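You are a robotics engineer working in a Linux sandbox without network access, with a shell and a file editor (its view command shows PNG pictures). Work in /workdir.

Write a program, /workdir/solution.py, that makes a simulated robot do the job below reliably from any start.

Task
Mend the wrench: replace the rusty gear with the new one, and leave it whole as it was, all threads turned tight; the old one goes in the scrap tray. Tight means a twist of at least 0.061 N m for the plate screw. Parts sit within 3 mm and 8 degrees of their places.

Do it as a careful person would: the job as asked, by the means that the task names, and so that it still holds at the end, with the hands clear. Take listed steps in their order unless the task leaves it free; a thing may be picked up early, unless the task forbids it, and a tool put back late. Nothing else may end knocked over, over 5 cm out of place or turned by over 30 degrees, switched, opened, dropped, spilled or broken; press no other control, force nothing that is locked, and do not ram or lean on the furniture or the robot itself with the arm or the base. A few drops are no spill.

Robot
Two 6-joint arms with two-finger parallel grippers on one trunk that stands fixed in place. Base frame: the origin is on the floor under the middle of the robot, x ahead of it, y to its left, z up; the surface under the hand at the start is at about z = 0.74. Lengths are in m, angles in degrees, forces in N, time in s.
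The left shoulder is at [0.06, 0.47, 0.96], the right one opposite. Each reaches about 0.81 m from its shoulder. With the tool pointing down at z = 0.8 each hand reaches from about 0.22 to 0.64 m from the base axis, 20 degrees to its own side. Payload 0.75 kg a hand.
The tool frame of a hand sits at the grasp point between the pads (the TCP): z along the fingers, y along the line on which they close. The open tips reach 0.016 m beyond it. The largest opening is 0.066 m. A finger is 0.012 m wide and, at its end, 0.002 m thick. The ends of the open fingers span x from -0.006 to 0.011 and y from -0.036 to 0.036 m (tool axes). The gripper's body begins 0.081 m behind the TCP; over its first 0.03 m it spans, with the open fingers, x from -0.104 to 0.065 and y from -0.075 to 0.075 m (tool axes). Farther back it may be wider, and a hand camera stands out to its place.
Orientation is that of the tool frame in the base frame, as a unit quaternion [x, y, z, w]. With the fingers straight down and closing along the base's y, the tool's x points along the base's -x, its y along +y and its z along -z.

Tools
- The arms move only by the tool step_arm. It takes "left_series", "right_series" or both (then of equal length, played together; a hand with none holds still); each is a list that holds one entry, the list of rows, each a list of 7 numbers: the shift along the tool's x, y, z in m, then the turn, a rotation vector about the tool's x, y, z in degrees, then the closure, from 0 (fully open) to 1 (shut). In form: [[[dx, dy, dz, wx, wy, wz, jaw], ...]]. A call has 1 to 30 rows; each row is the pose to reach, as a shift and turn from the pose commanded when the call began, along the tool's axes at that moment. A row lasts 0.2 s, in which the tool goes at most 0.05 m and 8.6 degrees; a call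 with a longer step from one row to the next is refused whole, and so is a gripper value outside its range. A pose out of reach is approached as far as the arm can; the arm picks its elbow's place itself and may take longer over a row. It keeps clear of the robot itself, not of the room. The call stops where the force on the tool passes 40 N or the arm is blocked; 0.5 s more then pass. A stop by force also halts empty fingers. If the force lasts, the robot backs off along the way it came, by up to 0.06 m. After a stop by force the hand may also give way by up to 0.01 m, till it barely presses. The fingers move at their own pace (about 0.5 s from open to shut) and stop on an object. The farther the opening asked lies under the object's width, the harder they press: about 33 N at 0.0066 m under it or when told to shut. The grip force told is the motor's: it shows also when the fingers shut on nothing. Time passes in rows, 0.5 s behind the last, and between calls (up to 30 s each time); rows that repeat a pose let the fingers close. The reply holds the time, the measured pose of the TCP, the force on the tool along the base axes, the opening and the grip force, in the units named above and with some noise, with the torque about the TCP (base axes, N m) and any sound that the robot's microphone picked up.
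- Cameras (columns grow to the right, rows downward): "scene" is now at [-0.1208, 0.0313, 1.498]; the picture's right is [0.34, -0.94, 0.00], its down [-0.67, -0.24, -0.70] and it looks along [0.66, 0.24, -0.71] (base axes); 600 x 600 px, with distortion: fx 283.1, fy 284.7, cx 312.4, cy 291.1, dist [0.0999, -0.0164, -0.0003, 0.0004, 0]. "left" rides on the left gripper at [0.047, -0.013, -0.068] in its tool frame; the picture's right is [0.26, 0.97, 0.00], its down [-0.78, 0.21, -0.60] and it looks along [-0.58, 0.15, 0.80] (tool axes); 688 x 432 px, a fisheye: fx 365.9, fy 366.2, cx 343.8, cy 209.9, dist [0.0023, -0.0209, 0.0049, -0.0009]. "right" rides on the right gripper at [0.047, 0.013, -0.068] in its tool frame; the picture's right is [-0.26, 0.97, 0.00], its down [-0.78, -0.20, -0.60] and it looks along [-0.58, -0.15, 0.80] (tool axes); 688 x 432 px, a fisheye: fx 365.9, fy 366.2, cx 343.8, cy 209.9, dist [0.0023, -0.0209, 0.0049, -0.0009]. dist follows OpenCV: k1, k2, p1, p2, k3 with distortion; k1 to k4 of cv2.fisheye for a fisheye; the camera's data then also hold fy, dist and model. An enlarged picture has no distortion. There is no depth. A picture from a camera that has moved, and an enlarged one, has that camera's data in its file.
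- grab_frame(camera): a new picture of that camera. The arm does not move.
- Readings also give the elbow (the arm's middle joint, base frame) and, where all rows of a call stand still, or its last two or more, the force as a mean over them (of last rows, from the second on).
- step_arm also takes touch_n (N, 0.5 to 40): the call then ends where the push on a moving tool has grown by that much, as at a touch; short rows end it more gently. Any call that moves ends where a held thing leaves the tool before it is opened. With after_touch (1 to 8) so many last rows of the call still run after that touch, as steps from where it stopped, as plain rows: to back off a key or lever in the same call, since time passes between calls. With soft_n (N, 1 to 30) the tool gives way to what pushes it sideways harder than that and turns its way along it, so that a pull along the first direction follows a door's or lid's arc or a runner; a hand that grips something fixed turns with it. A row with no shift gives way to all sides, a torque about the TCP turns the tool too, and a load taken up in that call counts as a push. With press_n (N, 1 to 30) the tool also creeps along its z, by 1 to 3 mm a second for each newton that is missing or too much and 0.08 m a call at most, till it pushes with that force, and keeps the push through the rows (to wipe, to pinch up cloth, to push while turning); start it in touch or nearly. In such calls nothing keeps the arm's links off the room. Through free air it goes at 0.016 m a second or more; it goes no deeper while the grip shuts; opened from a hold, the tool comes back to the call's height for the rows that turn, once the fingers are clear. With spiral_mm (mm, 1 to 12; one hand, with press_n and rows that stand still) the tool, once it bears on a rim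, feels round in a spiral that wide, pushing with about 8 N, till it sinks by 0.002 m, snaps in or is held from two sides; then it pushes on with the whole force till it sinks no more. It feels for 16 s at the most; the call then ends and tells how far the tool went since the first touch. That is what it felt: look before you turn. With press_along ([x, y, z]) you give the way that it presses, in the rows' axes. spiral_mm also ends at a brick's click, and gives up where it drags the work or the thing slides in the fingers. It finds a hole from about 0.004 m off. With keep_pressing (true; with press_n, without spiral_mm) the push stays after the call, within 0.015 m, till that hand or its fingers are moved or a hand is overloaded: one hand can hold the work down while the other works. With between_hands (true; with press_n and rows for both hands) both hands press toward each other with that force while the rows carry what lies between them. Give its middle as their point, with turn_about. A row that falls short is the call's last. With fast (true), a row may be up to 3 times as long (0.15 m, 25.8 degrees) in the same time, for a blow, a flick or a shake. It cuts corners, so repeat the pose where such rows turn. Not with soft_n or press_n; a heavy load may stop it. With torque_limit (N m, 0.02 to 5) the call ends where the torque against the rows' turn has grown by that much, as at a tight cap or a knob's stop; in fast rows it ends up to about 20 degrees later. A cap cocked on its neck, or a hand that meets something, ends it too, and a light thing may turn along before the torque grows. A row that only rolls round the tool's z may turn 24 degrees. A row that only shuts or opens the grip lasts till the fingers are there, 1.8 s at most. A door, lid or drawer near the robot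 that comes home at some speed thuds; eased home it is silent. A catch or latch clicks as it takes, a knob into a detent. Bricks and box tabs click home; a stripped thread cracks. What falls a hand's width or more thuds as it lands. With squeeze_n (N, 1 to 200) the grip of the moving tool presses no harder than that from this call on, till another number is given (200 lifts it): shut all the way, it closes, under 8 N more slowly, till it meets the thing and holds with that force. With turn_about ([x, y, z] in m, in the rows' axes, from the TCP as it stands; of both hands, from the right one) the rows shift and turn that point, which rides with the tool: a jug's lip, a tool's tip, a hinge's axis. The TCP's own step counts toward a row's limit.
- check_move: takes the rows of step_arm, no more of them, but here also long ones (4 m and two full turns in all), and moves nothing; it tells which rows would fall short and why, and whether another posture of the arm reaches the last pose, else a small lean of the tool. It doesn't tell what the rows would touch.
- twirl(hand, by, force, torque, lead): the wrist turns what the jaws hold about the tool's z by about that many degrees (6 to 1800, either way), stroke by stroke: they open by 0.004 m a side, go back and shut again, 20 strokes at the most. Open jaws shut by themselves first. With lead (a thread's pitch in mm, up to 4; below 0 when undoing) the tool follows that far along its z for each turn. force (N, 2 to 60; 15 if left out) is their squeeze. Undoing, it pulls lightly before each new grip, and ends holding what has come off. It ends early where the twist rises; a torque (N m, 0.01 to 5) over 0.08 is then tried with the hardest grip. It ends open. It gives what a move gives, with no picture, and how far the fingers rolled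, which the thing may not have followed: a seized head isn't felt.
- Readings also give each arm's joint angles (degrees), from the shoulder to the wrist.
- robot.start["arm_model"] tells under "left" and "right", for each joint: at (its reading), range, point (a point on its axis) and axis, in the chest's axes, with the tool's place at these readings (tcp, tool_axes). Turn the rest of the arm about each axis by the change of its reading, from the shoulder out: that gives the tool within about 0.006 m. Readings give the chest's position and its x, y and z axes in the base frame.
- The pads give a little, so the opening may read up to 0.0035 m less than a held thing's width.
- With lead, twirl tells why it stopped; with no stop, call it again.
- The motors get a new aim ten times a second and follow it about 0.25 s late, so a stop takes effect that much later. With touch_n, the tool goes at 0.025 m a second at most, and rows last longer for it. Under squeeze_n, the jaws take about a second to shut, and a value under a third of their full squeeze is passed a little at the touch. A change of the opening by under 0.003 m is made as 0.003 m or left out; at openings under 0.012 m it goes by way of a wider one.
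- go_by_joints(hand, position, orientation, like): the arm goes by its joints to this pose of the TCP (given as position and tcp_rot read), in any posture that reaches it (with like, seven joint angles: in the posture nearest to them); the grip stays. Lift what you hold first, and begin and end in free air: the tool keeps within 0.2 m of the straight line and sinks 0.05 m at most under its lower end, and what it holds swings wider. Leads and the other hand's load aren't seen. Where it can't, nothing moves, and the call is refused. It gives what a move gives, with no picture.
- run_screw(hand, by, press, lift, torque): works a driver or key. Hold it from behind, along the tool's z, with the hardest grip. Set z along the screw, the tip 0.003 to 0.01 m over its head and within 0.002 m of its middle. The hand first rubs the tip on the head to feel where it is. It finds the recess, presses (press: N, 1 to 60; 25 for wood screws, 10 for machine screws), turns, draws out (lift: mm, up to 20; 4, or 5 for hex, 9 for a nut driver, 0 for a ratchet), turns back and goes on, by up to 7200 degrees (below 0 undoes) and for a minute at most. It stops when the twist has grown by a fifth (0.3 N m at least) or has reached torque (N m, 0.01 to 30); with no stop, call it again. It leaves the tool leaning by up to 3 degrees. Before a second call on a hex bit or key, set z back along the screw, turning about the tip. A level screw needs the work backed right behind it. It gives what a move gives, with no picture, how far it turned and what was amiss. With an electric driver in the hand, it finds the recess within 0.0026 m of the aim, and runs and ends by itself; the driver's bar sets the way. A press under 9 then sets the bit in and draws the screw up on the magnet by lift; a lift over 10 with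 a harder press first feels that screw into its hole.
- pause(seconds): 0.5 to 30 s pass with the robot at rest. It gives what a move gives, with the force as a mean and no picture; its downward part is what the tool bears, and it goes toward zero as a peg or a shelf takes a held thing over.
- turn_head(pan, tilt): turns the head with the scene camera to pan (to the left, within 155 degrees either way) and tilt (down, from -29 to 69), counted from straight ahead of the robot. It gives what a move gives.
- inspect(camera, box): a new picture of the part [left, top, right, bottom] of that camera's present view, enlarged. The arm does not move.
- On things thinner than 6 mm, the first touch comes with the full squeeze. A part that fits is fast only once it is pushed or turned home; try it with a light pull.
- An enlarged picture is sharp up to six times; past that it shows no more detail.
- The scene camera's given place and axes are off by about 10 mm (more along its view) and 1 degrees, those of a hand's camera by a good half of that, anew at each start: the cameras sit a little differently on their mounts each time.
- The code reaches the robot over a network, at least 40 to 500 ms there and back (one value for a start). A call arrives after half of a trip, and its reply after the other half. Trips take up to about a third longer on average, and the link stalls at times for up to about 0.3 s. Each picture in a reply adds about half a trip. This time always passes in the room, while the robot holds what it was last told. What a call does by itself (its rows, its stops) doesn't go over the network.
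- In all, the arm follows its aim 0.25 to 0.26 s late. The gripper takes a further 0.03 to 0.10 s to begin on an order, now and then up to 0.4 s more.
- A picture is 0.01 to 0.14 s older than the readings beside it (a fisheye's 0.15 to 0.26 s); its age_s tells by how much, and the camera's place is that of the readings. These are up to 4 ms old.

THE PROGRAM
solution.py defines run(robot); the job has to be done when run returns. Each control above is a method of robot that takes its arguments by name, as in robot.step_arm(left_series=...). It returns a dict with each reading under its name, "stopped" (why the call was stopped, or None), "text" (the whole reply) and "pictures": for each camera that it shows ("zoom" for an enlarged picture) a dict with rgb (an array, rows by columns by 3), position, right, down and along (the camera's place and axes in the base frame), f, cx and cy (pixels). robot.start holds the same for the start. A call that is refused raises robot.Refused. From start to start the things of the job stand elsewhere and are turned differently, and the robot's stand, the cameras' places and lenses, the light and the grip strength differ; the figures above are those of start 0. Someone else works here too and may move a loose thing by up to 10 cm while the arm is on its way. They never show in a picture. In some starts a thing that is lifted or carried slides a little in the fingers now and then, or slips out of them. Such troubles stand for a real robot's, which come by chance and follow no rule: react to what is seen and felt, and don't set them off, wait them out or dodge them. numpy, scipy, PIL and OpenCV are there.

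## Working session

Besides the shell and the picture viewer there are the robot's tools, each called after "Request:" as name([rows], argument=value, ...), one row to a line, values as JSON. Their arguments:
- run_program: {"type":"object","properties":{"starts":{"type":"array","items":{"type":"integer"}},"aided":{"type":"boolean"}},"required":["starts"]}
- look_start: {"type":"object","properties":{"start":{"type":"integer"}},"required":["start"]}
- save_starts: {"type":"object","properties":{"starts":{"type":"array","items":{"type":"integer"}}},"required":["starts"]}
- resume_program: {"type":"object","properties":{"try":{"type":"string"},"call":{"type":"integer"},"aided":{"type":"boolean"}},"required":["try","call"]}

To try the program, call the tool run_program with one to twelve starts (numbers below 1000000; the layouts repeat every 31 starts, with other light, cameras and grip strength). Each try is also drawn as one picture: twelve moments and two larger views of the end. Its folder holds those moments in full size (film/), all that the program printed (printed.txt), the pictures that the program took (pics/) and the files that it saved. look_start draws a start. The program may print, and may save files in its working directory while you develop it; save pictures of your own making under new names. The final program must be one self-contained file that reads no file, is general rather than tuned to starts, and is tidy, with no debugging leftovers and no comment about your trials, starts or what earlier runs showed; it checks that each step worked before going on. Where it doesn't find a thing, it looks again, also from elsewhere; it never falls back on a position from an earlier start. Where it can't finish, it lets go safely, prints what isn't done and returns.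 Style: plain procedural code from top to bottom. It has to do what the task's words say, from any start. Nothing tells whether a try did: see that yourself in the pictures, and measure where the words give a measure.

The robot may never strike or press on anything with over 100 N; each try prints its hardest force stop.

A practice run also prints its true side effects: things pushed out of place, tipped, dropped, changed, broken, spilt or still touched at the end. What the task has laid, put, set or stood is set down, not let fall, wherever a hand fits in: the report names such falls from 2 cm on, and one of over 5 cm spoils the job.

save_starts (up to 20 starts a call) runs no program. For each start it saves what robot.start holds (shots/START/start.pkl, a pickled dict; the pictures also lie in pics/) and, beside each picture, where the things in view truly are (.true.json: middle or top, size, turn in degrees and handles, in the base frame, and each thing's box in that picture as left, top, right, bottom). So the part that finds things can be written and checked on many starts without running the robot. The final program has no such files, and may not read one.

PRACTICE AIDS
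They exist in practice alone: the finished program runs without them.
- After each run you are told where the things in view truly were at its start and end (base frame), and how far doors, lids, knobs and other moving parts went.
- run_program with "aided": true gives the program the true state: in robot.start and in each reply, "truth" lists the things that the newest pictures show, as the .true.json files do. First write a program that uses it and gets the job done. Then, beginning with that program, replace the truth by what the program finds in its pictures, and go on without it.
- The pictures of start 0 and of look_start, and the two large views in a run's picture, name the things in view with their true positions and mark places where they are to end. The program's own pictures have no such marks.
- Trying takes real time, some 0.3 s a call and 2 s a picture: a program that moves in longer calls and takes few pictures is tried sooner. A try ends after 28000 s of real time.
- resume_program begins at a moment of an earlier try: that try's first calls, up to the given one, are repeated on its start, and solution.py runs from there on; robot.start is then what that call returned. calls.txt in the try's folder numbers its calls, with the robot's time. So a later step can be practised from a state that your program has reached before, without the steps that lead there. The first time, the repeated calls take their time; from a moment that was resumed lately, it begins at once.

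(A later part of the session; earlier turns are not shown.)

```bash
cd /workdir; cat src/h_job.py src/i_run.py
```

```text
# ---------------------------------------------------------------- finding and moving things

# For each thing: where the tool holds it, how wide the jaws open for that, and its width there.
GRIPS = {"lever": (upright([0, 0, 18.5 * MM], 90) @ frame([-2 * MM, 0, 0]), 24 * MM, 12.8 * MM),
         "plate": (upright([0, 0, 22 * MM], -90) @ frame([-3 * MM, 0, 0]), 46 * MM, 34.2 * MM),
         "rusty gear": (upright([0, 0, 54 * MM], -90) @ frame([-3 * MM, 0, 0]), 32 * MM, 18.6 * MM),
         "new gear": (upright([0, 0, 54 * MM], -90) @ frame([-3 * MM, 0, 0]), 32 * MM, 18.6 * MM)}
# How high over its seat a part first meets the wrench.
ENTRIES = {"lever": 10 * MM, "plate": 27 * MM, "new gear": 22 * MM}
SPOTS = [frame([x * MM, y * MM, 0]) for x, y in ((0, 100), (-75, 0), (-75, -70), (-20, 170), (-75, 60), (40, 120))]
PLATE_SPOTS = [frame([-80 * MM, 148 * MM, 8 * MM]), *(frame([-87 * MM, y * MM, 0]) @ yawed(-90) for y in (60, -60, 0, 225))]


def wake(robot):
    cell.robot, cell.reading = robot, robot.start
    cell.arms = {hand: arm_of(robot.start, hand) for hand in ("left", "right")}
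    cell.command = {hand: read_pose(hand) for hand in cell.arms}
    cell.jaw = {hand: 0.0 for hand in cell.arms}
    cell.mount = inverse(read_pose()) @ told_camera(robot.start["pictures"]["left"])
    cell.errors, cell.error_doubt, cell.sightings = 0 * ERROR_SIZES, np.diag(ERROR_SIZES ** 2), []
    cell.slack, cell.trim = SLACK.copy(), np.zeros(3)
    cell.places = {"board": (None, frame()), "body": (None, frame())}
    cell.places.update({name: (on, frame(place)) for name, (on, place) in SEATS.items() if name != "new gear"})


def stand_back(hand):
    send(hand, [upright([0.27, 0.42 if hand == "left" else -0.42, 1.0], 0)])


def survey():
    """Find the board, and learn from several views of it where the left hand truly is."""
    stand_back("right")
    stand_back("left")
    for pan, tilt in ((0, 52), (20, 45), (-20, 45)):
        order("turn_head", pan=pan, tilt=tilt)
        board = find_board()
        if board is not None:
            break
    else:
        raise Unfinished("the work board was not found")
    cell.board = frame(board[:3, 3], turn(UP * turn_vector(board)[2]))
    for name in ("new gear", "tray"):
        cell.places.update({name: (None, pose) for pose in patches(name, cell.overview)[:1]})
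    glide(upright([0, 0.09, 0.16], -90), 50 * MM)
    look_at_fingers()
    set_jaws(WIDEST)
    look()
    for place, yaw in (([-0.02, 0.09, 0.14], -170), ([0, 0.01, 0.11], -90), ([-0.02, 0, 0.11], 0), ([0, -0.03, 0.095], 90)):
        glide(leaned(upright(place, yaw)))
        look([0, -0.015, 0.02], 0.07)


def view_from(yaw, place, radius=0.05, doubts=None):
    """Look at a place from one side, with the fingers out of the way."""
    travel(upright([*place[:2], 0.05 + radius], yaw) @ frame([0.015, 0, 0]), WIDEST)
    return look([*place[:2], 0.025], radius, doubts)


def likely_places(name):
    """Where a thing was last, then where the cameras show its tint."""
    if name in cell.places:
        yield place_of(name)[:3, 3]
        yield from (pose[:3, 3] for pose in patches(name, cell.views[0])[:2])
    travel(upright([-0.05, 0.15, 0.2], 0))
    stand_back("left")
    if find_board() is not None:
        yield from (pose[:3, 3] for pose in patches(name, cell.overview)[:3])
    for place in ([-0.03, 0.18], [-0.03, -0.05], [0.06, 0.08]):
        view_from(0, place, 0.15)
        yield from (pose[:3, 3] for pose in patches(name, cell.views[0])[:2])


def find(name):
    for place in likely_places(name):
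        for yaw in (0, -90):
            view_from(yaw, place, 0.09 if name == "tray" else 0.055)
            if recognise(name, place):
                return
    raise Unfinished(f"the {name} was not found")


def find_ball(name):
    """Turn a gear's frame so that the detent ball of its drive faces along -y."""
    pose = place_of(name)
    contrasts = np.full(4, np.nan)
    for side in (45, 225, 135, 315):
        yaw = np.arctan2(pose[1, 0], pose[0, 0]) / DEG + side
        if abs(roll_for(upright(pose[:3, 3], yaw))) < 170 * DEG and not (contrasts > 0.055).any():
            if name in view_from(yaw, pose[:3, 3], 0.045, {name: flat(1, 1)}):
                contrasts = np.fmax(contrasts, ball_contrasts(name))
    cell.places[name] = (None, place_of(name) @ yawed(90 * np.argmax(np.nan_to_num(contrasts, nan=0.04))))


def grip_of(name):
    """The most upright pose of the tool that holds the thing, within the wrist's roll."""
    grips = [place_of(name) @ yawed(yaw) @ GRIPS[name][0] for yaw in range(0, 360, 90 if name.endswith("gear") else 180)]
    return min((leaned(grip, grip[:3, 1]) for grip in grips if abs(roll_for(grip)) < 165 * DEG), key=lambda grip: round(grip[2, 2], 3))


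def look_at_load():
    """Find how the held thing lies in the fingers."""
    name = held()
    lever = moved_over(cell.places[name][1][:3, 3] - TIPS)
    doubts = {screw: flat(0.6, 0) for screw in SCREWS if cell.places[screw][0] == name}
    cell.places.update({screw: (name, frame(SEATS[screw][1])) for screw in doubts})
    for doubt in (spread([1, 0.2, 1], [0.4, 2, 1]), spread([4, 0.3, 4], [0.6, 8, 2])):
        if name in look(carry(place_of(name), corners_of(name).mean(0)), 0.05, {name: lever @ doubt @ lever.T, **doubts}):
            return True
    return False


def take(name):
    """Grip a thing and lift it off what it is on."""
    _, width, size = GRIPS[name]
    for _ in range(4):
        loose = cell.places[name][0] is None
        if loose:
            find(name)
            if name == "new gear":
                find_ball(name)
        elif name == "plate":
            undo_screws()
        hover = corners_of(name)[:, 2].max() - GRIPS[name][0][2, 3] + 28 * MM
        travel(raised(grip_of(name), hover), width)
        point = carry(place_of(name), corners_of(name).mean(0))
        if name not in look(point, 0.05, {name: flat(1, 2)}) and loose:
            continue
        goal = grip_of(name)
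        centre(goal, 1.5 * MM)
        if lower(goal):
            centre(goal, MM)
            set_jaws(0)
            if abs(opening() - size) < 2 * MM:
                cell.grip, was = opening(), cell.places[name]
                attach(name, "hand")
                if draw_off(name, loose):
                    return
                cell.places[name] = was
        set_jaws(width)
        lift(raised(goal, hover))
    raise Unfinished(f"the {name} could not be taken")


def pull_off():
    """Pull ever harder till the gripped part pops off, while the right hand holds the wrench down by its handle."""
    start, width = tool_pose(), WIDEST
    handle = place_of("body") @ frame([0, -135 * MM, 7 * MM], turn([30 * DEG, 0, 0])) @ upright([0, 0, 0], -90) @ frame(-TIPS)
    handle = frame((read_pose() - board_pose() @ start)[:3, 3]) @ board_pose() @ handle
    try:
        send("right", [raised(handle, 110 * MM), raised(handle, 35 * MM)], width, hold=1)
        for height in np.arange(22, -60, -4) * MM:
            if (read_pose("right") - handle)[2, 3] < 0 or push("right") > 8:
                width = 0
            if push("right") < 17 or cell.jaw["right"] < 1:
                send("right", [raised(handle, height)], width, hold=2)
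        for _ in range(16):
            if "pop" not in cell.reading["text"] and miss(start)[2] > -6 * MM and not cell.reading["stopped"]:
                steer(start, 0, force=-3.5)
    finally:
        pressing, resting = ((pose - handle)[2, 3] for pose in (cell.command["right"], read_pose("right")))
        send("right", [raised(handle, height) for height in np.linspace(pressing, resting + 2 * MM, 6)], hold=1)
        send("right", [cell.command["right"]], WIDEST, hold=3)
        send("right", [raised(handle, 110 * MM)])
        stand_back("right")


def draw_off(name, loose):
    """Raise what the fingers have gripped; returns whether it came away."""
    start = tool_pose()
    if name == "lever" and not loose:
        pull_off()
    if lift(raised(start, 5 * MM if loose else ENTRIES.get(name, 22 * MM)), force=22 if name.endswith("gear") else 13):
        return True
    lower(start)
    return False


def release(name, on, pose):
    """Let the held thing go, which now lies on the other at this pose, and rise clear of it."""
    cell.places[name] = (on, pose)
    relax()
    set_jaws(GRIPS[name][1])
    lift(raised(tool_pose(), 8 * MM))


def set_down(name, pose):
    """Stand the held thing at this pose; returns whether it met the top at the right height."""
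    travel(raised(pose, 35 * MM) @ inverse(cell.places[name][1]))
    look_at_load()
    goal = pose @ inverse(cell.places[name][1])
    lower(raised(goal, 4 * MM))
    centre(goal, MM)
    lower(raised(goal, -3 * MM), force=4.5, pace=2 * MM)
    if miss(goal)[2] < -3 * MM:
        return False
    release(name, None, pose)
    return True


def outline_of(name, pose):
    points = np.vstack([corners_of(name), *(part["edges"][:, :3] for part in SHAPES[name])])
    return carry(pose, np.vstack([points, points.mean(0)]))[:, :2]


def park(name):
    """Put the held thing aside, where it has room."""
    others = KDTree(np.vstack([outline_of(n, pose) for n, (on, pose) in cell.places.items() if on is None and n != "board"]))
    yaw = np.arctan2(*place_of(name)[1::-1, 0]) / DEG if name.endswith("gear") else -90
    spots = PLATE_SPOTS if name == "plate" else [spot @ yawed(yaw) for spot in SPOTS]
    for spot in sorted(spots, key=lambda spot: -min(others.query(outline_of(name, spot))[0].min(), 28 * MM))[:3]:
        if set_down(name, spot):
            return
    raise Unfinished(f"no free place was found for the {name}")


def scrap(name):
    """Stand the held thing in the tray."""
    for _ in range(3):
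        floor = place_of("tray")[:3, 3] + UP * 4 * MM
        pose = frame(floor) @ yawed(90)
        travel(raised(pose, 50 * MM) @ inverse(cell.places[name][1]))
        if "tray" not in look(floor, 0.12, {"tray": flat(3, 4)}):
            park(name)
            find("tray")
            take(name)
        elif set_down(name, frame(place_of("tray")[:3, 3] + UP * 4 * MM) @ yawed(90)):
            return
    raise Unfinished(f"the {name} is not in the tray")


def seat(name):
    """Feed the held part into its place in the wrench, feeling round for the way in."""
    def goal(height, aside=(0, 0)):
        return leaned(seat_of(name) @ frame([*aside, height]) @ inverse(cell.places[name][1]))

    if cell.places[name][1][2, 2] > -np.cos(4 * DEG):
        park(name)
        take(name)
    entry = ENTRIES[name]
    travel(goal(entry + 14 * MM))
    for aside in np.vstack([[0, 0], [0, 0], disc(0.8 * MM, 6), disc(1.5 * MM, 6)]):
        look_at_load()
        lower(goal(entry + 3 * MM, aside))
        centre(goal(0, aside), 0.4 * MM)
        for height in (entry - 4 * MM, 10 * MM, 0) if name == "plate" else (entry - 4 * MM, 0):
            lower(goal(height - MM, aside), force=4.5, pace=2 * MM)
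            centre(goal(0, aside), 0.6 * MM)
        if name == "lever" and miss(goal(0))[2] > -6 * MM:
            for _ in range(16):
                if "snap" not in cell.reading["text"] and push() < 33:
                    steer(goal(0, aside), 0, force=3)
        if miss(goal(0))[2] > -1.8 * MM:
            release(name, SEATS[name][0], frame(SEATS[name][1]))
            return
        lift(goal(entry + 4 * MM))
    raise Unfinished(f"the {name} would not go into its place")


def move(name, put):
    """Take a thing and put it somewhere; if it slips out of the fingers, find it and begin again."""
    for _ in range(5):
        try:
            take(name)
            put(name)
            return
        except Dropped:
            cell.places[held()] = (None, frame(place_of(held())[:3, 3] * [1, 1, 0]))
    raise Unfinished(f"the {name} keeps slipping out of the fingers")


# ---------------------------------------------------------------- the screws

SCREW_OPENING, PITCH, THREAD = 16 * MM, 0.7 * MM, 5.1 * MM
TIGHT = 0.061


def inspect_screws():
    """Find, from two sides or more, how the screws and the pawl's stem stand."""
    views, unseen = [], SCREWS
    for yaw in (0, 90, -170, 45):
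        travel(upright([0, -0.045, 0.088], yaw) @ frame([0.015, 0, 0]), WIDEST)
        if "plate" in look([0, -0.042, 0.036], 0.035, {"plate": flat(0.5, 0.7)}):
            views.append(cell.views[-1])
        if len(views) > 1:
            identify("pawl", "body", [frame(STEM) @ yawed(yaw) for yaw in (-10, 0, 10)], flat(0.7, 4), views)
            unseen = [name for name in unseen if not identify(name, "plate", screw_guesses(name), spread(0.8, 4), views[-2:])]
        if not unseen:
            return
    raise Unfinished(f"the {unseen[0]} is not in its hole")


def screw_guesses(name):
    """The poses of a screw that stands in its hole, or leans on the hole's rim."""
    hole = SEATS[name][1]
    return [*(frame(hole + UP * height * MM) for height in (0, 2.5, 5, 8.5)),
            *(frame(hole - UP * 3.7 * MM, turn([*axis, 0])) @ frame(UP * 12.5 * MM)
              for lean, count in ((13, 6), (26, 10), (39, 14)) for axis in disc(lean * DEG, count))]


def height_of(name):
    """How far a screw's head stands over the plate."""
    return (cell.places[name][1][:3, 3] - SEATS[name][1])[2]


def is_perched(name):
    return height_of(name) > THREAD + 1.2 * MM or place_of(name)[2, 2] < np.cos(15 * DEG)


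def screw_grip(name, wrist, height):
    """The pose of the tool that holds a screw's head with the wrist rolled to this angle."""
    place = np.r_[carry(place_of("body"), SEATS[name][1])[:2], height]
    return leaned(upright(place, wrist - roll_for(upright(place, 0)) / DEG) @ frame([-2 * MM, 0, 0]))


def twist():
    """The torque that the left hand reads against tightening, the wrist's friction included."""
    return cell.reading["left_wrist_torque"][2]


def stroke(name, degrees, height=49.9 * MM, **options):
    """Take a new grip on a screw's head and turn it.

    Returns the twist at the end, infinite if that stopped the hand, or None if the grip failed.
    The jaws shut along the arm's reach, the way in which the hand is least steady.
    """
    wrist = np.sign(degrees) * (90 if abs(degrees) > 180 else 120)
    goal = screw_grip(name, wrist, height)
    if np.linalg.norm(miss(goal)[:2]) > 10 * MM or miss(goal)[2] < -15 * MM:
        travel(raised(goal, 24 * MM), SCREW_OPENING)
    else:
        lift(screw_grip(name, read_angles()[5] / DEG, height + 5 * MM))
        roll(read_angles()[5] / DEG - wrist, SCREW_OPENING)
    for _ in range(3):
        centre(goal, 1.5 * MM)
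        if miss(goal)[2] > -0.8 * MM or push() > 9:
            break
        lower(goal, pace=2.5 * MM)
    if miss(goal)[2] < -2 * MM:
        return None
    felt = np.inf if roll(degrees, 0, **options) else twist()
    lasted = 5 * MM < opening() < 9 * MM
    set_jaws(SCREW_OPENING)
    return felt if lasted else None


def stand_up(name):
    """Pinch a screw that leans on the rim of its hole upright, so that it drops in."""
    lean = place_of(name)[:2, 3] - seat_of(name)[:2, 3]
    wrist = (roll_for(upright(seat_of(name)[:3, 3], np.arctan2(lean[1], lean[0]) / DEG + 90)) / DEG + 90) % 180 - 90
    goal = screw_grip(name, wrist, 55 * MM)
    travel(raised(goal, 16 * MM), 2 * np.linalg.norm(lean) + 17 * MM)
    centre(goal, MM)
    lower(goal, pace=2.5 * MM)
    centre(goal)
    set_jaws(0)
    set_jaws(SCREW_OPENING)


def straighten_screws():
    """See that both screws stand upright in their holes."""
    for _ in range(10):
        inspect_screws()
        perched = [name for name in SCREWS if is_perched(name)]
        if not perched:
            return
        stand_up(perched[0])
    raise Unfinished(f"the {perched[0]} would not go into its hole")


def undo_screws():
    """Turn both screws out of their threads; they stay standing in the plate."""
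    rise, fast = PITCH * 255 / 360, SCREWS
    for _ in range(8):
        owed = {name: THREAD + 0.3 * MM - min(height_of(name), 4.6 * MM) for name in fast}
        for name in fast:
            while owed[name] > 0 and stroke(name, -255) is not None:
                owed[name] -= rise
        straighten_screws()
        fast = [name for name in fast if owed[name] > 0 or height_of(name) < THREAD - 0.9 * MM]
        if not fast:
            return
    raise Unfinished("the plate's screws did not come loose")


def drive_home(name):
    """Run a screw down till it bears, then twist it till the fingers slip; returns the twist that it has borne."""
    felt, twists = [], []
    while len(felt) < 16 and None not in felt and felt[-2:] != [np.inf, np.inf]:
        felt.append(stroke(name, 255, torque_limit=0.04))
    if felt[-1] != np.inf:
        return 0
    friction = wrist_friction()
    for _ in range(8):
        twists.append((stroke(name, 80, 50.4 * MM) or 0) - friction)
        if twists[-1] < 0 or sum(value > 1.5 * TIGHT for value in twists) == 2:
            break
    return sorted([0, *twists])[-2]


def wrist_friction():
    """The twist that the left hand reads when it turns in the air."""
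    lift(raised(tool_pose(), 8 * MM))
    roll(read_angles()[5] / DEG - 90, SCREW_OPENING)
    twists = []
    for _ in range(5):
        roll(20, SCREW_OPENING)
        twists.append(twist())
    return np.mean(twists)


def tighten_screws():
    loose = SCREWS
    straighten_screws()
    for _ in range(6):
        twists = {name: drive_home(name) for name in loose}
        straighten_screws()
        loose = [name for name in loose if twists[name] < 1.2 * TIGHT or height_of(name) > 1.2 * MM]
        if not loose:
            return
    raise Unfinished(f"the {loose[0]} is not tight")


# ---------------------------------------------------------------- the job

STEPS = [("find the wrench", survey),
         ("take the lever off", move, "lever", park),
         ("unscrew the plate and take it off", move, "plate", park),
         ("find the scrap tray", find, "tray"),
         ("put the rusty gear in the tray", move, "rusty gear", scrap),
         ("fit the new gear", move, "new gear", seat),
         ("put the plate back", move, "plate", seat),
         ("tighten the screws", tighten_screws),
         ("put the lever back", move, "lever", seat)]


def withdraw():
    """Set down what the left hand still holds, and take the hand away."""
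    try:
        if held():
            park(held())
    except (Unfinished, Dropped):
        release(held(), None, place_of(held()))
    travel(upright([-0.05, 0.05, 0.16], 0), WIDEST)
    stand_back("left")


def run(robot):
    wake(robot)
    for index, (_, step, *arguments) in enumerate(STEPS):
        try:
            step(*arguments)
        except (Unfinished, robot.Refused) as trouble:
            print(f"Stopped: {trouble}. Not done: {'; '.join(later[0] for later in STEPS[index:])}.")
            break
    withdraw()
```

```bash
cd /workdir; cat dev/devkit.py dev/common.py dev/mk.py dev/x20.py dev/x24.py dev/ed.py dev/lib.py; ls dev runs; df -h . | tail -1
```

```text
# ================================================================ development only
import pickle, builtins, time, os
np.set_printoptions(precision=2, suppress=True, linewidth=220)
_f = open('log.txt', 'w')
U6 = np.repeat([MM, DEG], 3)
DEV = SimpleNamespace(limit=1500, stops=0, quiet=False, calls=0, n=0, verbose=True, truth=None, keep=True, last=-1, rec=[])
def log(*a): builtins.print('[%d]' % DEV.calls, *a, file=_f, flush=True)
def p6(T, ref=None): return (gap(T, frame() if ref is None else ref) / U6).round(2)
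def t6(T):
    P = T @ DOWN; yaw = np.arctan2(P[1, 0], P[0, 0]) / DEG
    return np.r_[p6(P @ yawed(-yaw))[:5], round(yaw, 1)]
def _dots(im, uv, col, r=.8):
    for u in uv:
        if np.all(np.abs(u) < 5000): cv2.circle(im, (int(u[0]*16), int(u[1]*16)), int(r*16), col, -1, cv2.LINE_AA, 4)
def fitted(things, res):
    T = {n: {**t, 'pose': res[n]['pose']} for n, t in things.items()}
    return poses_after(T, {n: np.zeros((6, 1)) for n in T}, np.zeros(1))[0]
def overlay(pic, things, res):
    im = (255*(pic['rgb']/255.)**.7).astype(np.uint8)
    poses = fitted(things, res)
    bl = [(t['shape'], poses[n]) for n, t in things.items()]
    for n, t in things.items():
        s = samples_in_view(pic, poses['camera'], t['shape'], poses[n], bl)
        if s:
            o, st = edge_candidates(pic['rgb'].astype(np.float32), s['pixels'], s['normals'], s['look'], 5)
            ok = (st*np.exp(-.5*o**2)).max(1) > .2
            _dots(im, s['pixels'][ok], (0, 255, 0)); _dots(im, s['pixels'][~ok], (255, 0, 255))
    return im
_fit = fit
def fit(pictures, things):
    t0 = time.process_time(); result = _fit(pictures, things); t0 = time.process_time() - t0
    if not DEV.verbose or DEV.quiet: return result
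    cam, prior = result['camera']['pose'], things['camera']['pose']
    at = frame([0, 0, .12])
    log('fit %.1fs' % t0, 'cam', p6(cam @ at, prior @ at), ' '.join('%s %d%%/%d' % (n, 100*r['share'], r['shown']) for n, r in result.items() if r['shown']))
    for n, t in things.items():
        if t['doubt'].any() and n != 'camera' and result[n]['shown']:
            P = result[n]['pose']
            log('    ', n, 'on', t['on'], p6(DOWN @ P if t['on'] == 'hand' else P), 'sd', np.sqrt(np.diag(result[n]['doubt'])) / U6)
    if DEV.keep:
        DEV.n = DEV.n + 1 if DEV.last == DEV.calls else 0; DEV.last = DEV.calls
        if DEV.n == 0: pickle.dump(pictures, open('pic_%04d.pkl' % DEV.calls, 'wb'))
        pickle.dump(dict(result=result, things={n: {k: v for k, v in t.items() if k != 'shape'} for n, t in things.items()}), open('fit_%04d_%d.pkl' % (DEV.calls, DEV.n), 'wb'))
    return result
def _logged(f):
    def g(*a, **k):
        r = f(*a, **k); state(f.__name__ + (' miss %s' % (miss(a[0])[:3] / MM).round(1) if f.__name__ in ('steer', 'glide') else '')); return r
    return g
steer, glide, roll, set_jaws, relax = map(_logged, (steer, glide, roll, set_jaws, relax))
_identify = identify
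def identify(name, on, guesses, doubt, views=None):
    DEV.quiet = True; t0 = time.process_time(); R = []
    global fit
    f0 = fit
    def f(p, t):
        r = f0(p, t); R.append(r[name]); return r
    fit = f
    try: ok = _identify(name, on, guesses, doubt, views)
    finally: fit = f0; DEV.quiet = False
    sc = np.array([r['shown'] * (r['share'] - .4) for r in R]); o = np.argsort(-sc)[:4]
    log('identify', name, ok, len(R), 'guesses %.1fs' % (time.process_time() - t0), o, sc[o].round(), *([p6(R[o[0]]['pose']), '%d%%/%d' % (100 * R[o[0]]['share'], R[o[0]]['shown'])] if R else []))
    return ok
def _traced(f):
    def g(*a, **k):
        log('>>', f.__name__, *[x if isinstance(x, (str, int, float)) else getattr(x, '__name__', '') for x in a], k or ''); r = f(*a, **k)
        if r is not None: log('<<', f.__name__, [p6(x)[[0, 1, 5]] for x in r] if f.__name__ == 'patches' else r)
        return r
    return g
for _n in 'pull_off undo_screws take find find_ball set_down seat park scrap draw_off release stroke stand_up drive_home inspect_screws ball_contrasts patches reach_screw'.split():
    if _n in globals(): globals()[_n] = _traced(globals()[_n])
class Abort(Exception): pass
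class Spy:
    def __init__(self, robot): self.r = robot; self.start = robot.start; self.Refused = robot.Refused
    def __getattr__(self, name):
        def f(**kw):
            if name == 'step_arm' and (DEV.calls > DEV.limit or DEV.stops > 3): raise Abort('guard')
            r = getattr(self.r, name)(**kw); DEV.calls += 1
            if 'force on the tool passed' in str(r.get('stopped')): DEV.stops += 1
            if 'right_series' in kw: log('right', t6(inverse(board_pose()) @ frame(r['right_position'], Rotation.from_quat(r['right_tcp_rot']).as_matrix())) if hasattr(cell, 'board') else '', r.get('right_mean force', r['right_contact_force']), r['right_joint angles'])
            if r.get('truth'): DEV.truth = r['truth']
            extra = [l for l in r['text'].split('\n') if l and not l.startswith(('t:', 'left_', 'right_', 'chest', 'head pan', 'stops so far', 'stopped in', 'left joints allow', 'right joints allow'))]
            if 'left_position' in r and (r['stopped'] or extra): log(name, 'STOP' if r['stopped'] else '', r['stopped'], extra)
            return r
        return f
def state(tag=''):
    r = cell.reading; q = read_angles()
    DEV.rec.append((DEV.calls, tag.split()[0] if tag else '', q, angles_for(cell.arms['left'], cell.command['left'], q) - q, r.get('left_mean force', r['left_contact_force']), r['left_wrist_torque'], r['stopped'], held()))
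    if len(DEV.rec) % 10 == 0: pickle.dump(DEV.rec, open('rec.pkl', 'wb'))
    log(tag, 't', r['t'], 'tool', t6(tool_pose()), 'lag', (angles_for(cell.arms['left'], cell.command['left'], q) - q) / DEG, 'F', r.get('left_mean force', r['left_contact_force']), 'T', r['left_wrist_torque'], 'w', r['left_width'], r['left_finger_force'])
def checkpoint(name):
    d = {k: v for k, v in vars(cell).items() if k not in ('robot', 'reading', 'pictures', 'views', 'overview')}
    d['reading'] = {k: v for k, v in cell.reading.items() if k != 'pictures'}
    pickle.dump((DEV.calls, d), open('cp_%s.pkl' % name, 'wb')); log('CHECKPOINT', name)
def restore(robot):
    robot = Spy(robot); blob = BLOBS[min(BLOBS, key=lambda t: abs(t - robot.start['t']))]
    import base64, zlib
    DEV.calls, d = pickle.loads(zlib.decompress(base64.b64decode(blob))); vars(cell).update(d); cell.robot = robot
def truth(names=None, cam='scene'):
    r = cell.robot.grab_frame(camera=cam); T = r.get('truth')
    if isinstance(T, dict): T = T.get('things', T)
    for t in T or []:
        if t['name'] == 'blue work board': DEV.x0 = t['centre'][0] - .035
    log('   truth', '; '.join('%s (%.0f %.0f %.0f) y%.0f t%.0f' % (t['name'].replace('ratchet cover ', '').replace('red reversing ', ''), (t['centre'][0] - getattr(DEV, 'x0', 0)) / MM, (t['centre'][1] - .088) / MM, (t['foot_top_z'][0] - .752) / MM, (t['yaw'] + 270) % 360 - 180, t['tilt'])
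        for t in T or [] if 'centre' in t and not any(n in t['name'] for n in ('board', 'leaflet', 'hex')) and (names is None or any(n in t['name'] for n in names))))
def snap(point=None, radius=.03):
    p = cell.robot.grab_frame(camera='left')['pictures']['left']
    if point is not None: enlarged('left', p, camera_model(read_angles())[0], point, radius)
def step(tag): log('=====',tag,'t',cell.reading['t'],'slack',cell.slack/DEG); checkpoint(tag)
TAGS=['survey','lever','plate','tray','rusty','gear','covered','tight','done','check']
def whole(robot, until=None):
    first=0
    if BLOBS:
        restore(robot); first=TAGS.index(cell.step)+1
    else: wake(Spy(robot))
    try:
        for cell.step,(_,f,*a) in list(zip(TAGS,STEPS))[first:TAGS.index(until)+1 if until else None]:
            globals()[f.__name__](*[globals()[x.__name__] if callable(x) else x for x in a]); step(cell.step)
        if not until: withdraw()
        return True
    except Exception as e:
        import traceback; log(traceback.format_exc()); print('FAILED in', cell.step, repr(e)); truth(); snap()
    pickle.dump(DEV.rec, open('rec.pkl', 'wb'))

def true_of(name, cam='left'):
    key={'lever':'red reversing lever','plate':'ratchet cover plate','new gear':'gear','rusty gear':'rusty gear'}[name]
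    T=cell.robot.grab_frame(camera=cam).get('truth') or []
    return next((t for t in T if t['name']==key), None)
def let_slip(name, at, heading, height=70):
    """Carry the held thing over `at` (mm) along heading, and let it go there."""
    d=np.array([np.cos(heading*DEG),np.sin(heading*DEG),0]); P=place_of(name).copy()
    low=min(carry(place_of(n),corners_of(n))[:,2].min() for n in cell.places if bottom_of(n)=='hand')
    T=frame(np.r_[np.array(at)*MM-P[:2,3],height*MM-low])@tool_pose()
    travel(frame(-.04*d)@T) if height>=70 else glide(frame(-.04*d)@T)
    centre(frame(-.04*d)@T,2*MM)
    C=cell.command['left']; v=C[:3,:3].T@board_pose()[:3,:3]@d
    jaw=1-(opening()+5*MM)/WIDEST
    rows=[[*map(float,v*.022*(i+1)),0,0,0,1.0 if i<2 else jaw] for i in range(4)]
    order('step_arm',left_series=[rows]); cell.command['left']=C@frame(v*.088); cell.jaw['left']=jaw
    log('SLIP',name,at,heading)
def record(name,tag,place):
    views=[]
    for yaw in (0,-90,-170,90):
        view_from(yaw,place,.07 if name=='plate' else .06); views.append(cell.views)
    T=cell.robot.grab_frame(camera='left').get('truth')
    pickle.dump(dict(name=name,views=views,truth=T,cell={k:v for k,v in vars(cell).items() if k not in ('robot','pictures','views','overview')}),open(f'drop_{tag}.pkl','wb'))
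import sys,glob,base64,zlib,pickle
# usage: mk.py experiment.py [checkpoint.pkl ...]
src=''.join(open(f).read() for f in sorted(glob.glob('/workdir/src/*.py')))
src+=open('/workdir/dev/devkit.py').read()
B={}
for f in sys.argv[2:]:
    b=open(f,'rb').read(); n,d=pickle.loads(b); print(f,'resume at call',n,'t',d['reading']['t'])
    B[d['reading']['t']]=base64.b64encode(zlib.compress(b)).decode()
src+='BLOBS = %r\n'%B
src+=open('/workdir/dev/common.py').read()+open(sys.argv[1]).read()
open('/workdir/solution.py','w').write(src); compile(src,'s','exec')
def run(robot): whole(robot)
def find_ball(name): pass
def drops(name, points):
    for i,(at,heading) in enumerate(points):
        take(name); let_slip(name,at,heading); del cell.places[name]
        travel(upright([at[0]*MM-.02,at[1]*MM,.17],0),WIDEST); t=true_of(name)
        if t is None: stand_back('left'); t=true_of(name,'scene')
        if t is None: log('LANDED',name,'unseen'); return
        p=np.array([t['centre'][0]-DEV.x0,t['centre'][1]-.088,t['foot_top_z'][0]-.752])
        log('LANDED',name,at,heading,'->',(p/MM).round(),'tilt',t['tilt'],'yaw',t['yaw'])
        if t['tilt']>3 or p[2]>3*MM:
            record(name,name.split()[0]+str(i),p); return
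        cell.places[name]=(None,frame(p*[1,1,0]))
def run(robot):
    rng=np.random.default_rng(int(sum(robot.start['left_joint angles'])*10+robot.start['pictures']['left']['rgb'].sum())%100000)
    if whole(robot,'survey'):
        truth()
        u=lambda a,b:int(rng.uniform(a,b))
        for name,points in (('lever',[((-70,-80),200),((-70,-60),u(0,360)),((u(-32,-8),u(-65,-35)),u(0,2)*180+25)]),
                            ('new gear',[((0,100),u(0,360)),((u(0,20),u(20,45)),270)])):
            try: drops(name,points)
            except Exception: import traceback; log(traceback.format_exc())
def sub(path, a, b):
    s=open(path).read(); assert s.count(a)==1, (path, a, s.count(a)); open(path,'w').write(s.replace(a,b))
def between(path, a, b, new):
    s=open(path).read(); i=s.index(a); j=s.index(b,i) if b else len(s); open(path,'w').write(s[:i]+new+s[j:])
A,B,C,D,E,F,G,H,I=['/workdir/src/'+n+'.py' for n in 'a_math b_shape c_fit d_kin e_things f_arm g_eye h_job i_run'.split()]
import sys,pickle,json,time,glob
for f in sorted(glob.glob('/workdir/src/*.py')): exec(compile(open(f).read(),f,'exec'))
import os; os.chdir('/tmp'); exec(open('/workdir/dev/devkit.py').read()); os.chdir('/workdir')
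sys.path.insert(0,'/workdir/dev')
from geo import save,tile,dots,loadpic
np.set_printoptions(precision=2, suppress=True, linewidth=200)
def log(*a): print(*a)
DEV.verbose=False
DEV.keep=False
def oldfit(run,n): return pickle.load(open(glob.glob(f'/workdir/runs/{run}*/fit_{n:04d}.pkl')[0],'rb'))
def rect(pic,cam,pose,z,x0,x1,y0,y1,res=.1,step=5):
    P=grid(x0*MM,x1*MM,y0*MM,y1*MM,z*MM,res*MM)
    uv=project(pic,carry(inverse(cam)@pose,P)).astype(np.float32)
    im=cv2.remap((255*(pic['rgb']/255.)**.6).astype(np.uint8),uv,None,cv2.INTER_CUBIC)
    for x in range(int(np.ceil(x0/step))*step,int(x1),step):
        for y in range(int(np.ceil(y0/step))*step,int(y1),step):
            dots(im,[np.array([(y-y0)/res,(x-x0)/res])],(255,255,0) if x==0 or y%25==0 else (0,255,0),1)
    return im

def rundir(run): return glob.glob(f'/workdir/runs/{run}' if '_' in run else f'/workdir/runs/{run}_*')[0]
def loadfit(run,n,k=0):
    d=pickle.load(open(f'{rundir(run)}/fit_{n:04d}_{k}.pkl','rb')); d['pictures']=pickle.load(open(f'{rundir(run)}/pic_{n:04d}.pkl','rb'))
    for name,t in d['things'].items():
        if name.startswith('finger'):
            t['shape']=[p if t['on'] is None else {**p,**piece()} for p in FINGERS[int(name.split()[1])]]
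        else: t['shape']=SHAPES.get(name,[])
    return d
def loadcp(run,name):
    n,d=pickle.load(open(f'{rundir(run)}/cp_{name}.pkl','rb')); vars(cell).update(d)
def sheet(ims,cols=3,size=520,labels=None):
    ims=[cv2.resize(im,(size,int(size*im.shape[0]/im.shape[1])),interpolation=cv2.INTER_AREA) for im in ims]
    h=max(im.shape[0] for im in ims); W=np.zeros((h*((len(ims)+cols-1)//cols),cols*size,3),np.uint8)
    for i,im in enumerate(ims):
        if labels: cv2.putText(im,str(labels[i]),(3,14),0,.5,(255,255,0),1,cv2.LINE_AA)
        W[i//cols*h:i//cols*h+im.shape[0],i%cols*size:(i%cols+1)*size]=im
    cv2.imwrite('/workdir/pics/m.png',W[...,::-1])
dev:
ba.py
base.py
common.py
devkit.py
dv.py
e1.py
ed.py
geo.py
kin.py
lib.py
mk.py
model0.py
mont.py
mounts.pkl
ov.py
plot.py
projpart.py
strokes.py
t1.py
t10.py
t11.py
t12.py
t13.py
t14.py
t15.py
t16.py
t17.py
t18.py
t2.py
t20.py
t21.py
t22.py
t3.py
t30.py
t31.py
t32.py
t4.py
t40.py
t41.py
t42.py
t5.py
t50.py
t51.py
t52.py
t53.py
t54.py
t55.py
t56.py
t57.py
t58.py
t59.py
t6.py
t7.py
t8.py
t9.py
x1.py
x10.py
x11.py
x12.py
x2.py
x20.py
x21.py
x22.py
x23.py
x24.py
x3.py
x4.py
x5.py
x6.py
x7.py
x8.py
x9.py

runs:
003_start0
004_start0
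005_start0
005_start1
005_start3
006_start0
006_start1
006_start3
007_start0
008_start3
009_start3
010_start3
011_start3
012_start3
013_start3
014_start3
015_start3
016_start3
017_start3
018_start3
019_start3
020_start3
021_start0
021_start6
022_start0
023_start0
023_start3
023_start6
024_start6
025_start6
026_start2
026_start6
027_start2
027_start6
028_start0
028_start1
028_start2
028_start3
029_start1
030_start0
030_start1
030_start2
030_start3
030_start4
030_start5
031_start0
031_start4
031_start7
031_start8
032_start35
032_start37
032_start39
032_start40
/dev/vda        252G  3.6G   78G   5% /
```

```bash
cd /workdir; cat dev/strokes.py; for s in 35 39 40; do echo == $s; grep -a -E "<< (stroke|drive_home)|>> drive_home" runs/032_start$s/log.txt | awk '/drive_home/{printf "\n%s ",$0; next} {printf "%.2f ", $4}' | tail -n +2 | cut -c1-250; echo; done
```

```text
import sys,re
L=open(f'/workdir/runs/{sys.argv[1]}/log.txt').read().split('\n')
sel=sys.argv[2] if len(sys.argv)>2 else ''
cur=None
for i,l in enumerate(L):
    m=re.match(r'\[(\d+)\] >> stroke (\w+) screw (\S+)',l)
    if m: cur=[int(m[1]),m[2],m[3]]; last=''; pre=''; fmax=0
    if cur:
        f=re.search(r' F \[(.*?)\]',l)
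        if f: fmax=max(fmax,float(f[1].split(',')[2]))
        if ' steer ' in l: pre=re.search(r'miss (\[.*?\])',l)[1]
        if ' roll ' in l: last=l
        if '<< stroke' in l:
            n=int(l[1:l.index(']')]); z=re.search(r'tool \[(.*?)\]',last); T=re.search(r' T \[(.*?)\] w (\S+)',last); F=re.search(r' F \[(.*?)\]',last)
            tr=L[i+1].split('truth')[1] if 'truth' in L[i+1] else ''
            tr=[t for t in tr.split(';') if t.strip() and (('(-' in t)==(cur[1]=='near'))]
            if sel=='' or (sel=='-')==(cur[2][0]=='-'):
                print(cur[0],n-cur[0],cur[1],cur[2],pre,'z',z and z[1].split()[2],'Fz',F and F[1].split(',')[2],'max',fmax,'Tz',T and T[1].split(',')[2],'w',T and T[2],l.split('stroke')[1][:26],*[t.replace('plate screw','') for t in tr])
            cur=None
    if 'identify' in l and 'screw' in l: print(l[:170])
== 35
[562] >> drive_home near screw  0.09 0.14 0.16 0.14 0.07 0.14 0.11 0.13 0.00 
[664] << drive_home 0 
[664] >> drive_home far screw  0.13 0.13 0.11 0.11 0.13 0.13 0.07 0.14 0.00 0.10 0.00 
[788] << drive_home 0 
[798] >> drive_home near screw  0.00 0.00 0.16 0.15 0.16 0.19 0.09 
[875] << drive_home 0.048000000000000015 
[875] >> drive_home far screw  
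[886] << drive_home 0 
[896] >> drive_home near screw  0.00 0.00 0.18 0.20 0.18 0.10 
[961] << drive_home 0.064 
[961] >> drive_home far screw  0.14 0.00 0.00 0.23 0.20 
[1017] << drive_home 0.098 
[1026] >> drive_home near screw  0.00 
[1050] << drive_home 0 
[1060] >> drive_home near screw  0.00 0.16 0.00 0.00 0.14 0.11 0.11 0.13 0.11 0.09 
[1166] << drive_home 0.03399999999999999 
[1175] >> drive_home near screw  0.00 0.20 0.00 0.00 0.08 
[1224] << drive_home -0.02800000000000001 

== 39
[523] >> drive_home near screw  0.15 0.08 0.09 0.09 0.14 0.08 0.11 0.00 0.11 0.00 
[626] << drive_home 0 
[626] >> drive_home far screw  0.08 0.09 0.15 0.16 0.04 0.17 0.10 0.16 0.06 
[721] << drive_home 0 
[731] >> drive_home near screw  0.00 
[747] << drive_home 0 
[747] >> drive_home far screw  0.08 0.00 0.00 0.23 0.18 0.22 
[811] << drive_home 0.11400000000000002 
[820] >> drive_home near screw  0.00 
[842] << drive_home 0 
[852] >> drive_home near screw  0.00 
[874] << drive_home 0 
[884] >> drive_home near screw  0.00 0.00 0.13 0.06 
[930] << drive_home 0 
[939] >> drive_home near screw  0.18 
[957] << drive_home 0 

== 40
[603] >> drive_home near screw  0.07 0.08 0.17 0.08 0.11 0.00 0.14 0.13 0.00 0.00 0.23 0.17 0.19 0.21 
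[753] << drive_home 0.10200000000000001 
[753] >> drive_home far screw  0.11 0.13 0.13 0.10 0.10 0.13 0.13 0.07 0.00 0.00 0.18 0.20 0.17 0.15 0.22 
[903] << drive_home 0.1 
```

```bash
cd /workdir; grep -a "=====" runs/032_start40/log.txt | cut -c1-60; cat runs/032_start40/printed.txt | head -20; ls runs/032_start40 | grep -v -E "^(fit|pic)_"; cat dev/t55.py dev/t59.py
```

```text
[26] ===== survey t 32.2 slack [ 0.   -0.94  0.64  0.25 -0.5
[81] ===== lever t 103.9 slack [ 0.   -0.47  0.07  0.22 -0.4
[359] ===== plate t 552.5 slack [ 0.14 -0.82  0.34  0.16 -0.
[365] ===== tray t 562.0 slack [ 0.2  -0.89  0.34  0.16 -0.5
[427] ===== rusty t 632.8 slack [ 0.15 -0.69 -0.5  -0.78 -0.
[540] ===== gear t 789.9 slack [-0.18 -0.24 -1.66 -0.07  0.9
[594] ===== covered t 860.0 slack [-0.31 -0.24 -1.46 -0.08  
[912] ===== tight t 1384.6 slack [-0.06 -0.14 -0.53  0.05  0
[961] ===== done t 1451.8 slack [-0.05 -0.11 -0.29 -0.08  0.
calls.txt
cp_covered.pkl
cp_done.pkl
cp_gear.pkl
cp_lever.pkl
cp_plate.pkl
cp_rusty.pkl
cp_survey.pkl
cp_tight.pkl
cp_tray.pkl
film
film.png
log.txt
pics
printed.txt
rec.pkl
solution.py
exec(open('/workdir/dev/lib.py').read())
ims=[];L=[]
def draw(view,name):
    th={n:{**t,'shape':bare(t['shape'])} for n,t in known_things({}).items()}; th['camera']=thing([],None,view['eye'])
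    th[name]=thing(shape_of(name,place_of(name)),*cell.places[name])
    return overlay(view,th,th)
for f in sorted(sum([glob.glob(f'runs/{a}') for a in sys.argv[3:]],[])):
    d=pickle.load(open(f,'rb')); vars(cell).update(d['cell']); name=d['name']
    views=[v[-1] for v in d['views']]
    for v in views: v['fingers']=[(t["shape"], v['eye'] @ inverse(mount_pose()) @ t["pose"]) for t in finger_things(None, False).values()]
    place=np.mean([(v['eye']@inverse(mount_pose()))[:3,3] for v in views],0)+[.012,-.01,0]
    t0=time.time(); G=tumbled_guesses(name,views,place); print(f,'%.1fs'%(time.time()-t0),p6(G[0]))
    cell.places[name]=(None,G[0])
    identify(name,None,G,spread(1.5,4),views)
    ims+=[draw(v,name) for v in views]; L+=[f[5:-4]]*4
sheet(ims,int(sys.argv[1]),int(sys.argv[2]),L)
exec(open('/workdir/dev/lib.py').read())
ims=[];L=[]
FLIP=frame(UP*13.3*MM,turn([0,np.pi,0]))
def meas(v,pose):
    face=grid(-5.5,5.6,-5.5,5.6,13,.25)*MM
    c=unit(carry(inverse(pose),v['eye'][:3,3])-UP*13*MM)[2]
    if c<.18: return None
    sh=np.log(from_above(v,v['eye'],carry(pose,face)))
    x,y=np.abs(face[...,0]/MM),np.abs(face[...,1]/MM); r=np.hypot(x,y)
    inner=(x<2)&(y<3.2); outer=((x>3.2)|(y>4.4))&(r<5.8)
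    hp=np.abs(sh-cv2.GaussianBlur(sh,(0,0),6))[r<5.5].mean()
    ims.append(np.clip(128+400*(sh-sh[r<5.5].mean(0)),0,255).astype(np.uint8)); L.append('%.2f %.3f'%(np.median(sh[outer].mean(1))-np.median(sh[inner].mean(1)),hp))
    return round(c,2),L[-1]
log=lambda *a:None
for f in sorted(glob.glob('runs/031*/drop_lever*.pkl')):
    d=pickle.load(open(f,'rb')); vars(cell).update(d['cell']); name=d['name']
    views=[v[-1] for v in d['views']]
    for v in views: v['fingers']=[(t["shape"], v['eye'] @ inverse(mount_pose()) @ t["pose"]) for t in finger_things(None, False).values()]
    place=np.mean([(v['eye']@inverse(mount_pose()))[:3,3] for v in views],0)+[.012,-.01,0]
    identify(name,None,tumbled_guesses(name,views,place)[:6],spread(1.5,4),views)
    for k in (np.eye(4),FLIP): print(f[5:16],[meas(v,place_of(name)@k) for v in views])
import re
for f in sorted(glob.glob('runs/03*/log.txt')):
    for l in open(f):
        m=re.match(r'\[(\d+)\]      lever on (pawl|None)',l)
        if m:
            d=loadfit(f.split('/')[1],int(m[1])); P=fitted(d['things'],d['result'])
            print(f[5:16],meas({**d['pictures'][-1],'eye':P['camera']},P['lever']),end=' ')
ims=[cv2.resize(i,(150,150)) for i in ims]
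sheet(ims,12,150,L)
```

```bash
cd /workdir; for s in 2 3; do echo == $s; n=$(grep -a -n -i -E "left the|slip|thud|Dropped" runs/030_start$s/log.txt | head -1 | cut -d: -f1); sed -n "$((n-11)),$((n+4))p" runs/030_start$s/log.txt | sed -E 's/lag \[[^]]*\]//; s/ T \[[^]]*\]//' | cut -c1-200; done
```

```text
== 2
[48] steer miss [-0.4 -0.  -0.3] t 63.8 tool [  1.11 -27.03  48.48   0.09   0.13  89.8 ]  F [-3.92, 3.84, 0.29] w 0.0126 32.5
[49] steer miss [-0.4 -0.  -0.3] t 65.1 tool [  1.11 -27.03  48.48   0.09   0.13  89.8 ]  F [-4.0, 3.89, -0.87] w 0.0126 32.9
[50] steer miss [-0.1 -0.4 -0.5] t 66.4 tool [  0.91 -26.72  48.67   0.16   0.2   89.8 ]  F [-8.45, 8.89, -6.68] w 0.0126 33.3
[51] steer miss [-0.1 -0.4 -0.5] t 67.7 tool [  0.91 -26.72  48.67   0.16   0.2   89.8 ]  F [-4.73, 5.34, -8.5] w 0.0126 33.0
[52] steer miss [-0.4 -0.3 -0.5] t 69.0 tool [  1.14 -26.76  48.7    0.15   0.18  89.8 ]  F [-8.55, 8.93, -11.19] w 0.0126 33.0
[53] steer miss [-0.5 -0.3 -0.5] t 70.3 tool [  1.23 -26.75  48.7    0.14   0.17  89.8 ]  F [-0.96, 1.42, -12.54] w 0.0126 32.9
[54] steer miss [-0.6 -0.3 -0.6] t 71.7 tool [  1.34 -26.79  48.8    0.09   0.18  89.9 ]  F [7.95, -6.33, -14.09] w 0.0126 32.7
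[55] steer miss [-0.6 -0.4 -0.6] t 73.0 tool [  1.33 -26.7   48.83   0.1    0.18  89.9 ]  F [-0.18, 1.26, -15.58] w 0.0126 32.8
[56] step_arm  None ['heard: pop']
[56] steer miss [ -9.5   9.6 -27.8] t 74.3 tool [  9.56 -35.9   75.92  -2.66  -2.25  89.8 ]  F [3.91, -3.2, -6.36] w 0.0126 33.2
[57] right [  -8.06 -150.02   96.7    29.11    1.41  -90.1 ] [-6.1, -5.9, 0.0] [37.9, 40.7, 0.0, 73.9, 30.7, 52.1, 110.8]
[57] step_arm STOP stopped in row 4 (right hand): the held thing left the tool; the commanded pose is now the measured one []
[58] right [-196.09 -508.18  245.43    1.49   -0.82   -0.9 ] [5.2, 1.9, 2.2] [12.8, -25.9, 0.0, 127.1, 1.3, 77.8, 13.0]
[58] << draw_off True
[58] >> park lever 
[58] >> set_down lever  
== 3
[461] steer miss [  1.   -1.3 -14.3] t 808.2 tool [-79.32 145.4   43.75  -0.04   2.08 -89.6 ]  F [2.5, -0.94, 1.1] w 0.0456 0.0
[462] steer miss [  0.3  -0.5 -14.1] t 809.6 tool [-78.7  144.6   43.54  -0.04   1.65 -90.1 ]  F [2.09, -0.96, 1.25] w 0.0456 0.2
[463] steer miss [ 0.4 -0.5 -7.3] t 811.2 tool [-78.9  144.69  36.79  -0.21   1.43 -90.1 ]  F [1.29, -0.02, 3.31] w 0.0456 0.1
[464] steer miss [ 0.9 -1.4 -2.5] t 812.6 tool [-79.29 145.48  31.94   0.06   1.66 -90.1 ]  F [-1.24, 1.72, 3.21] w 0.0456 0.1
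[465] steer miss [-0.3 -0.2  0.4] t 814.1 tool [-78.24 144.4   29.03  -0.25   1.35 -90.  ]  F [-1.11, 1.97, 2.5] w 0.0456 0.0
[466] set_jaws t 815.9 tool [-78.28 144.41  29.02  -0.24   1.39 -90.  ]  F [-1.0, 1.9, 2.42] w 0.0345 29.9
[466] >> draw_off plate True 
[467] steer miss [ 0.1  0.5 -3. ] t 817.4 tool [-78.36 143.95  36.98  -0.44   1.34 -89.9 ]  F [4.2, -3.01, -6.56] w 0.0345 30.1
[467] << draw_off True
[467] >> seat plate 
[468] glide miss [-2.   1.7 -3.5] t 819.3 tool [-76.56 142.35  98.78  -0.77   0.97 -90.2 ]  F [0.7, -0.6, -6.5] w 0.0345 29.8
[469] step_arm STOP stopped in row 5 (left hand): the held thing left the tool; the commanded pose is now the measured one []
[469] >> take plate 
[469] >> find plate 
[470] glide miss [ 1.2 -0.9  1.5] t 825.4 tool [-41.09  46.22 103.5    0.19  -0.23   0.1 ]  F [8.2, -7.8, -2.7] w 0.066 0.0
[472] fit 0.1s cam [ 0.07  0.35 -0.43  0.14  0.01 -0.02] board 86%/338 body 85%/181 new gear 79%/181
```

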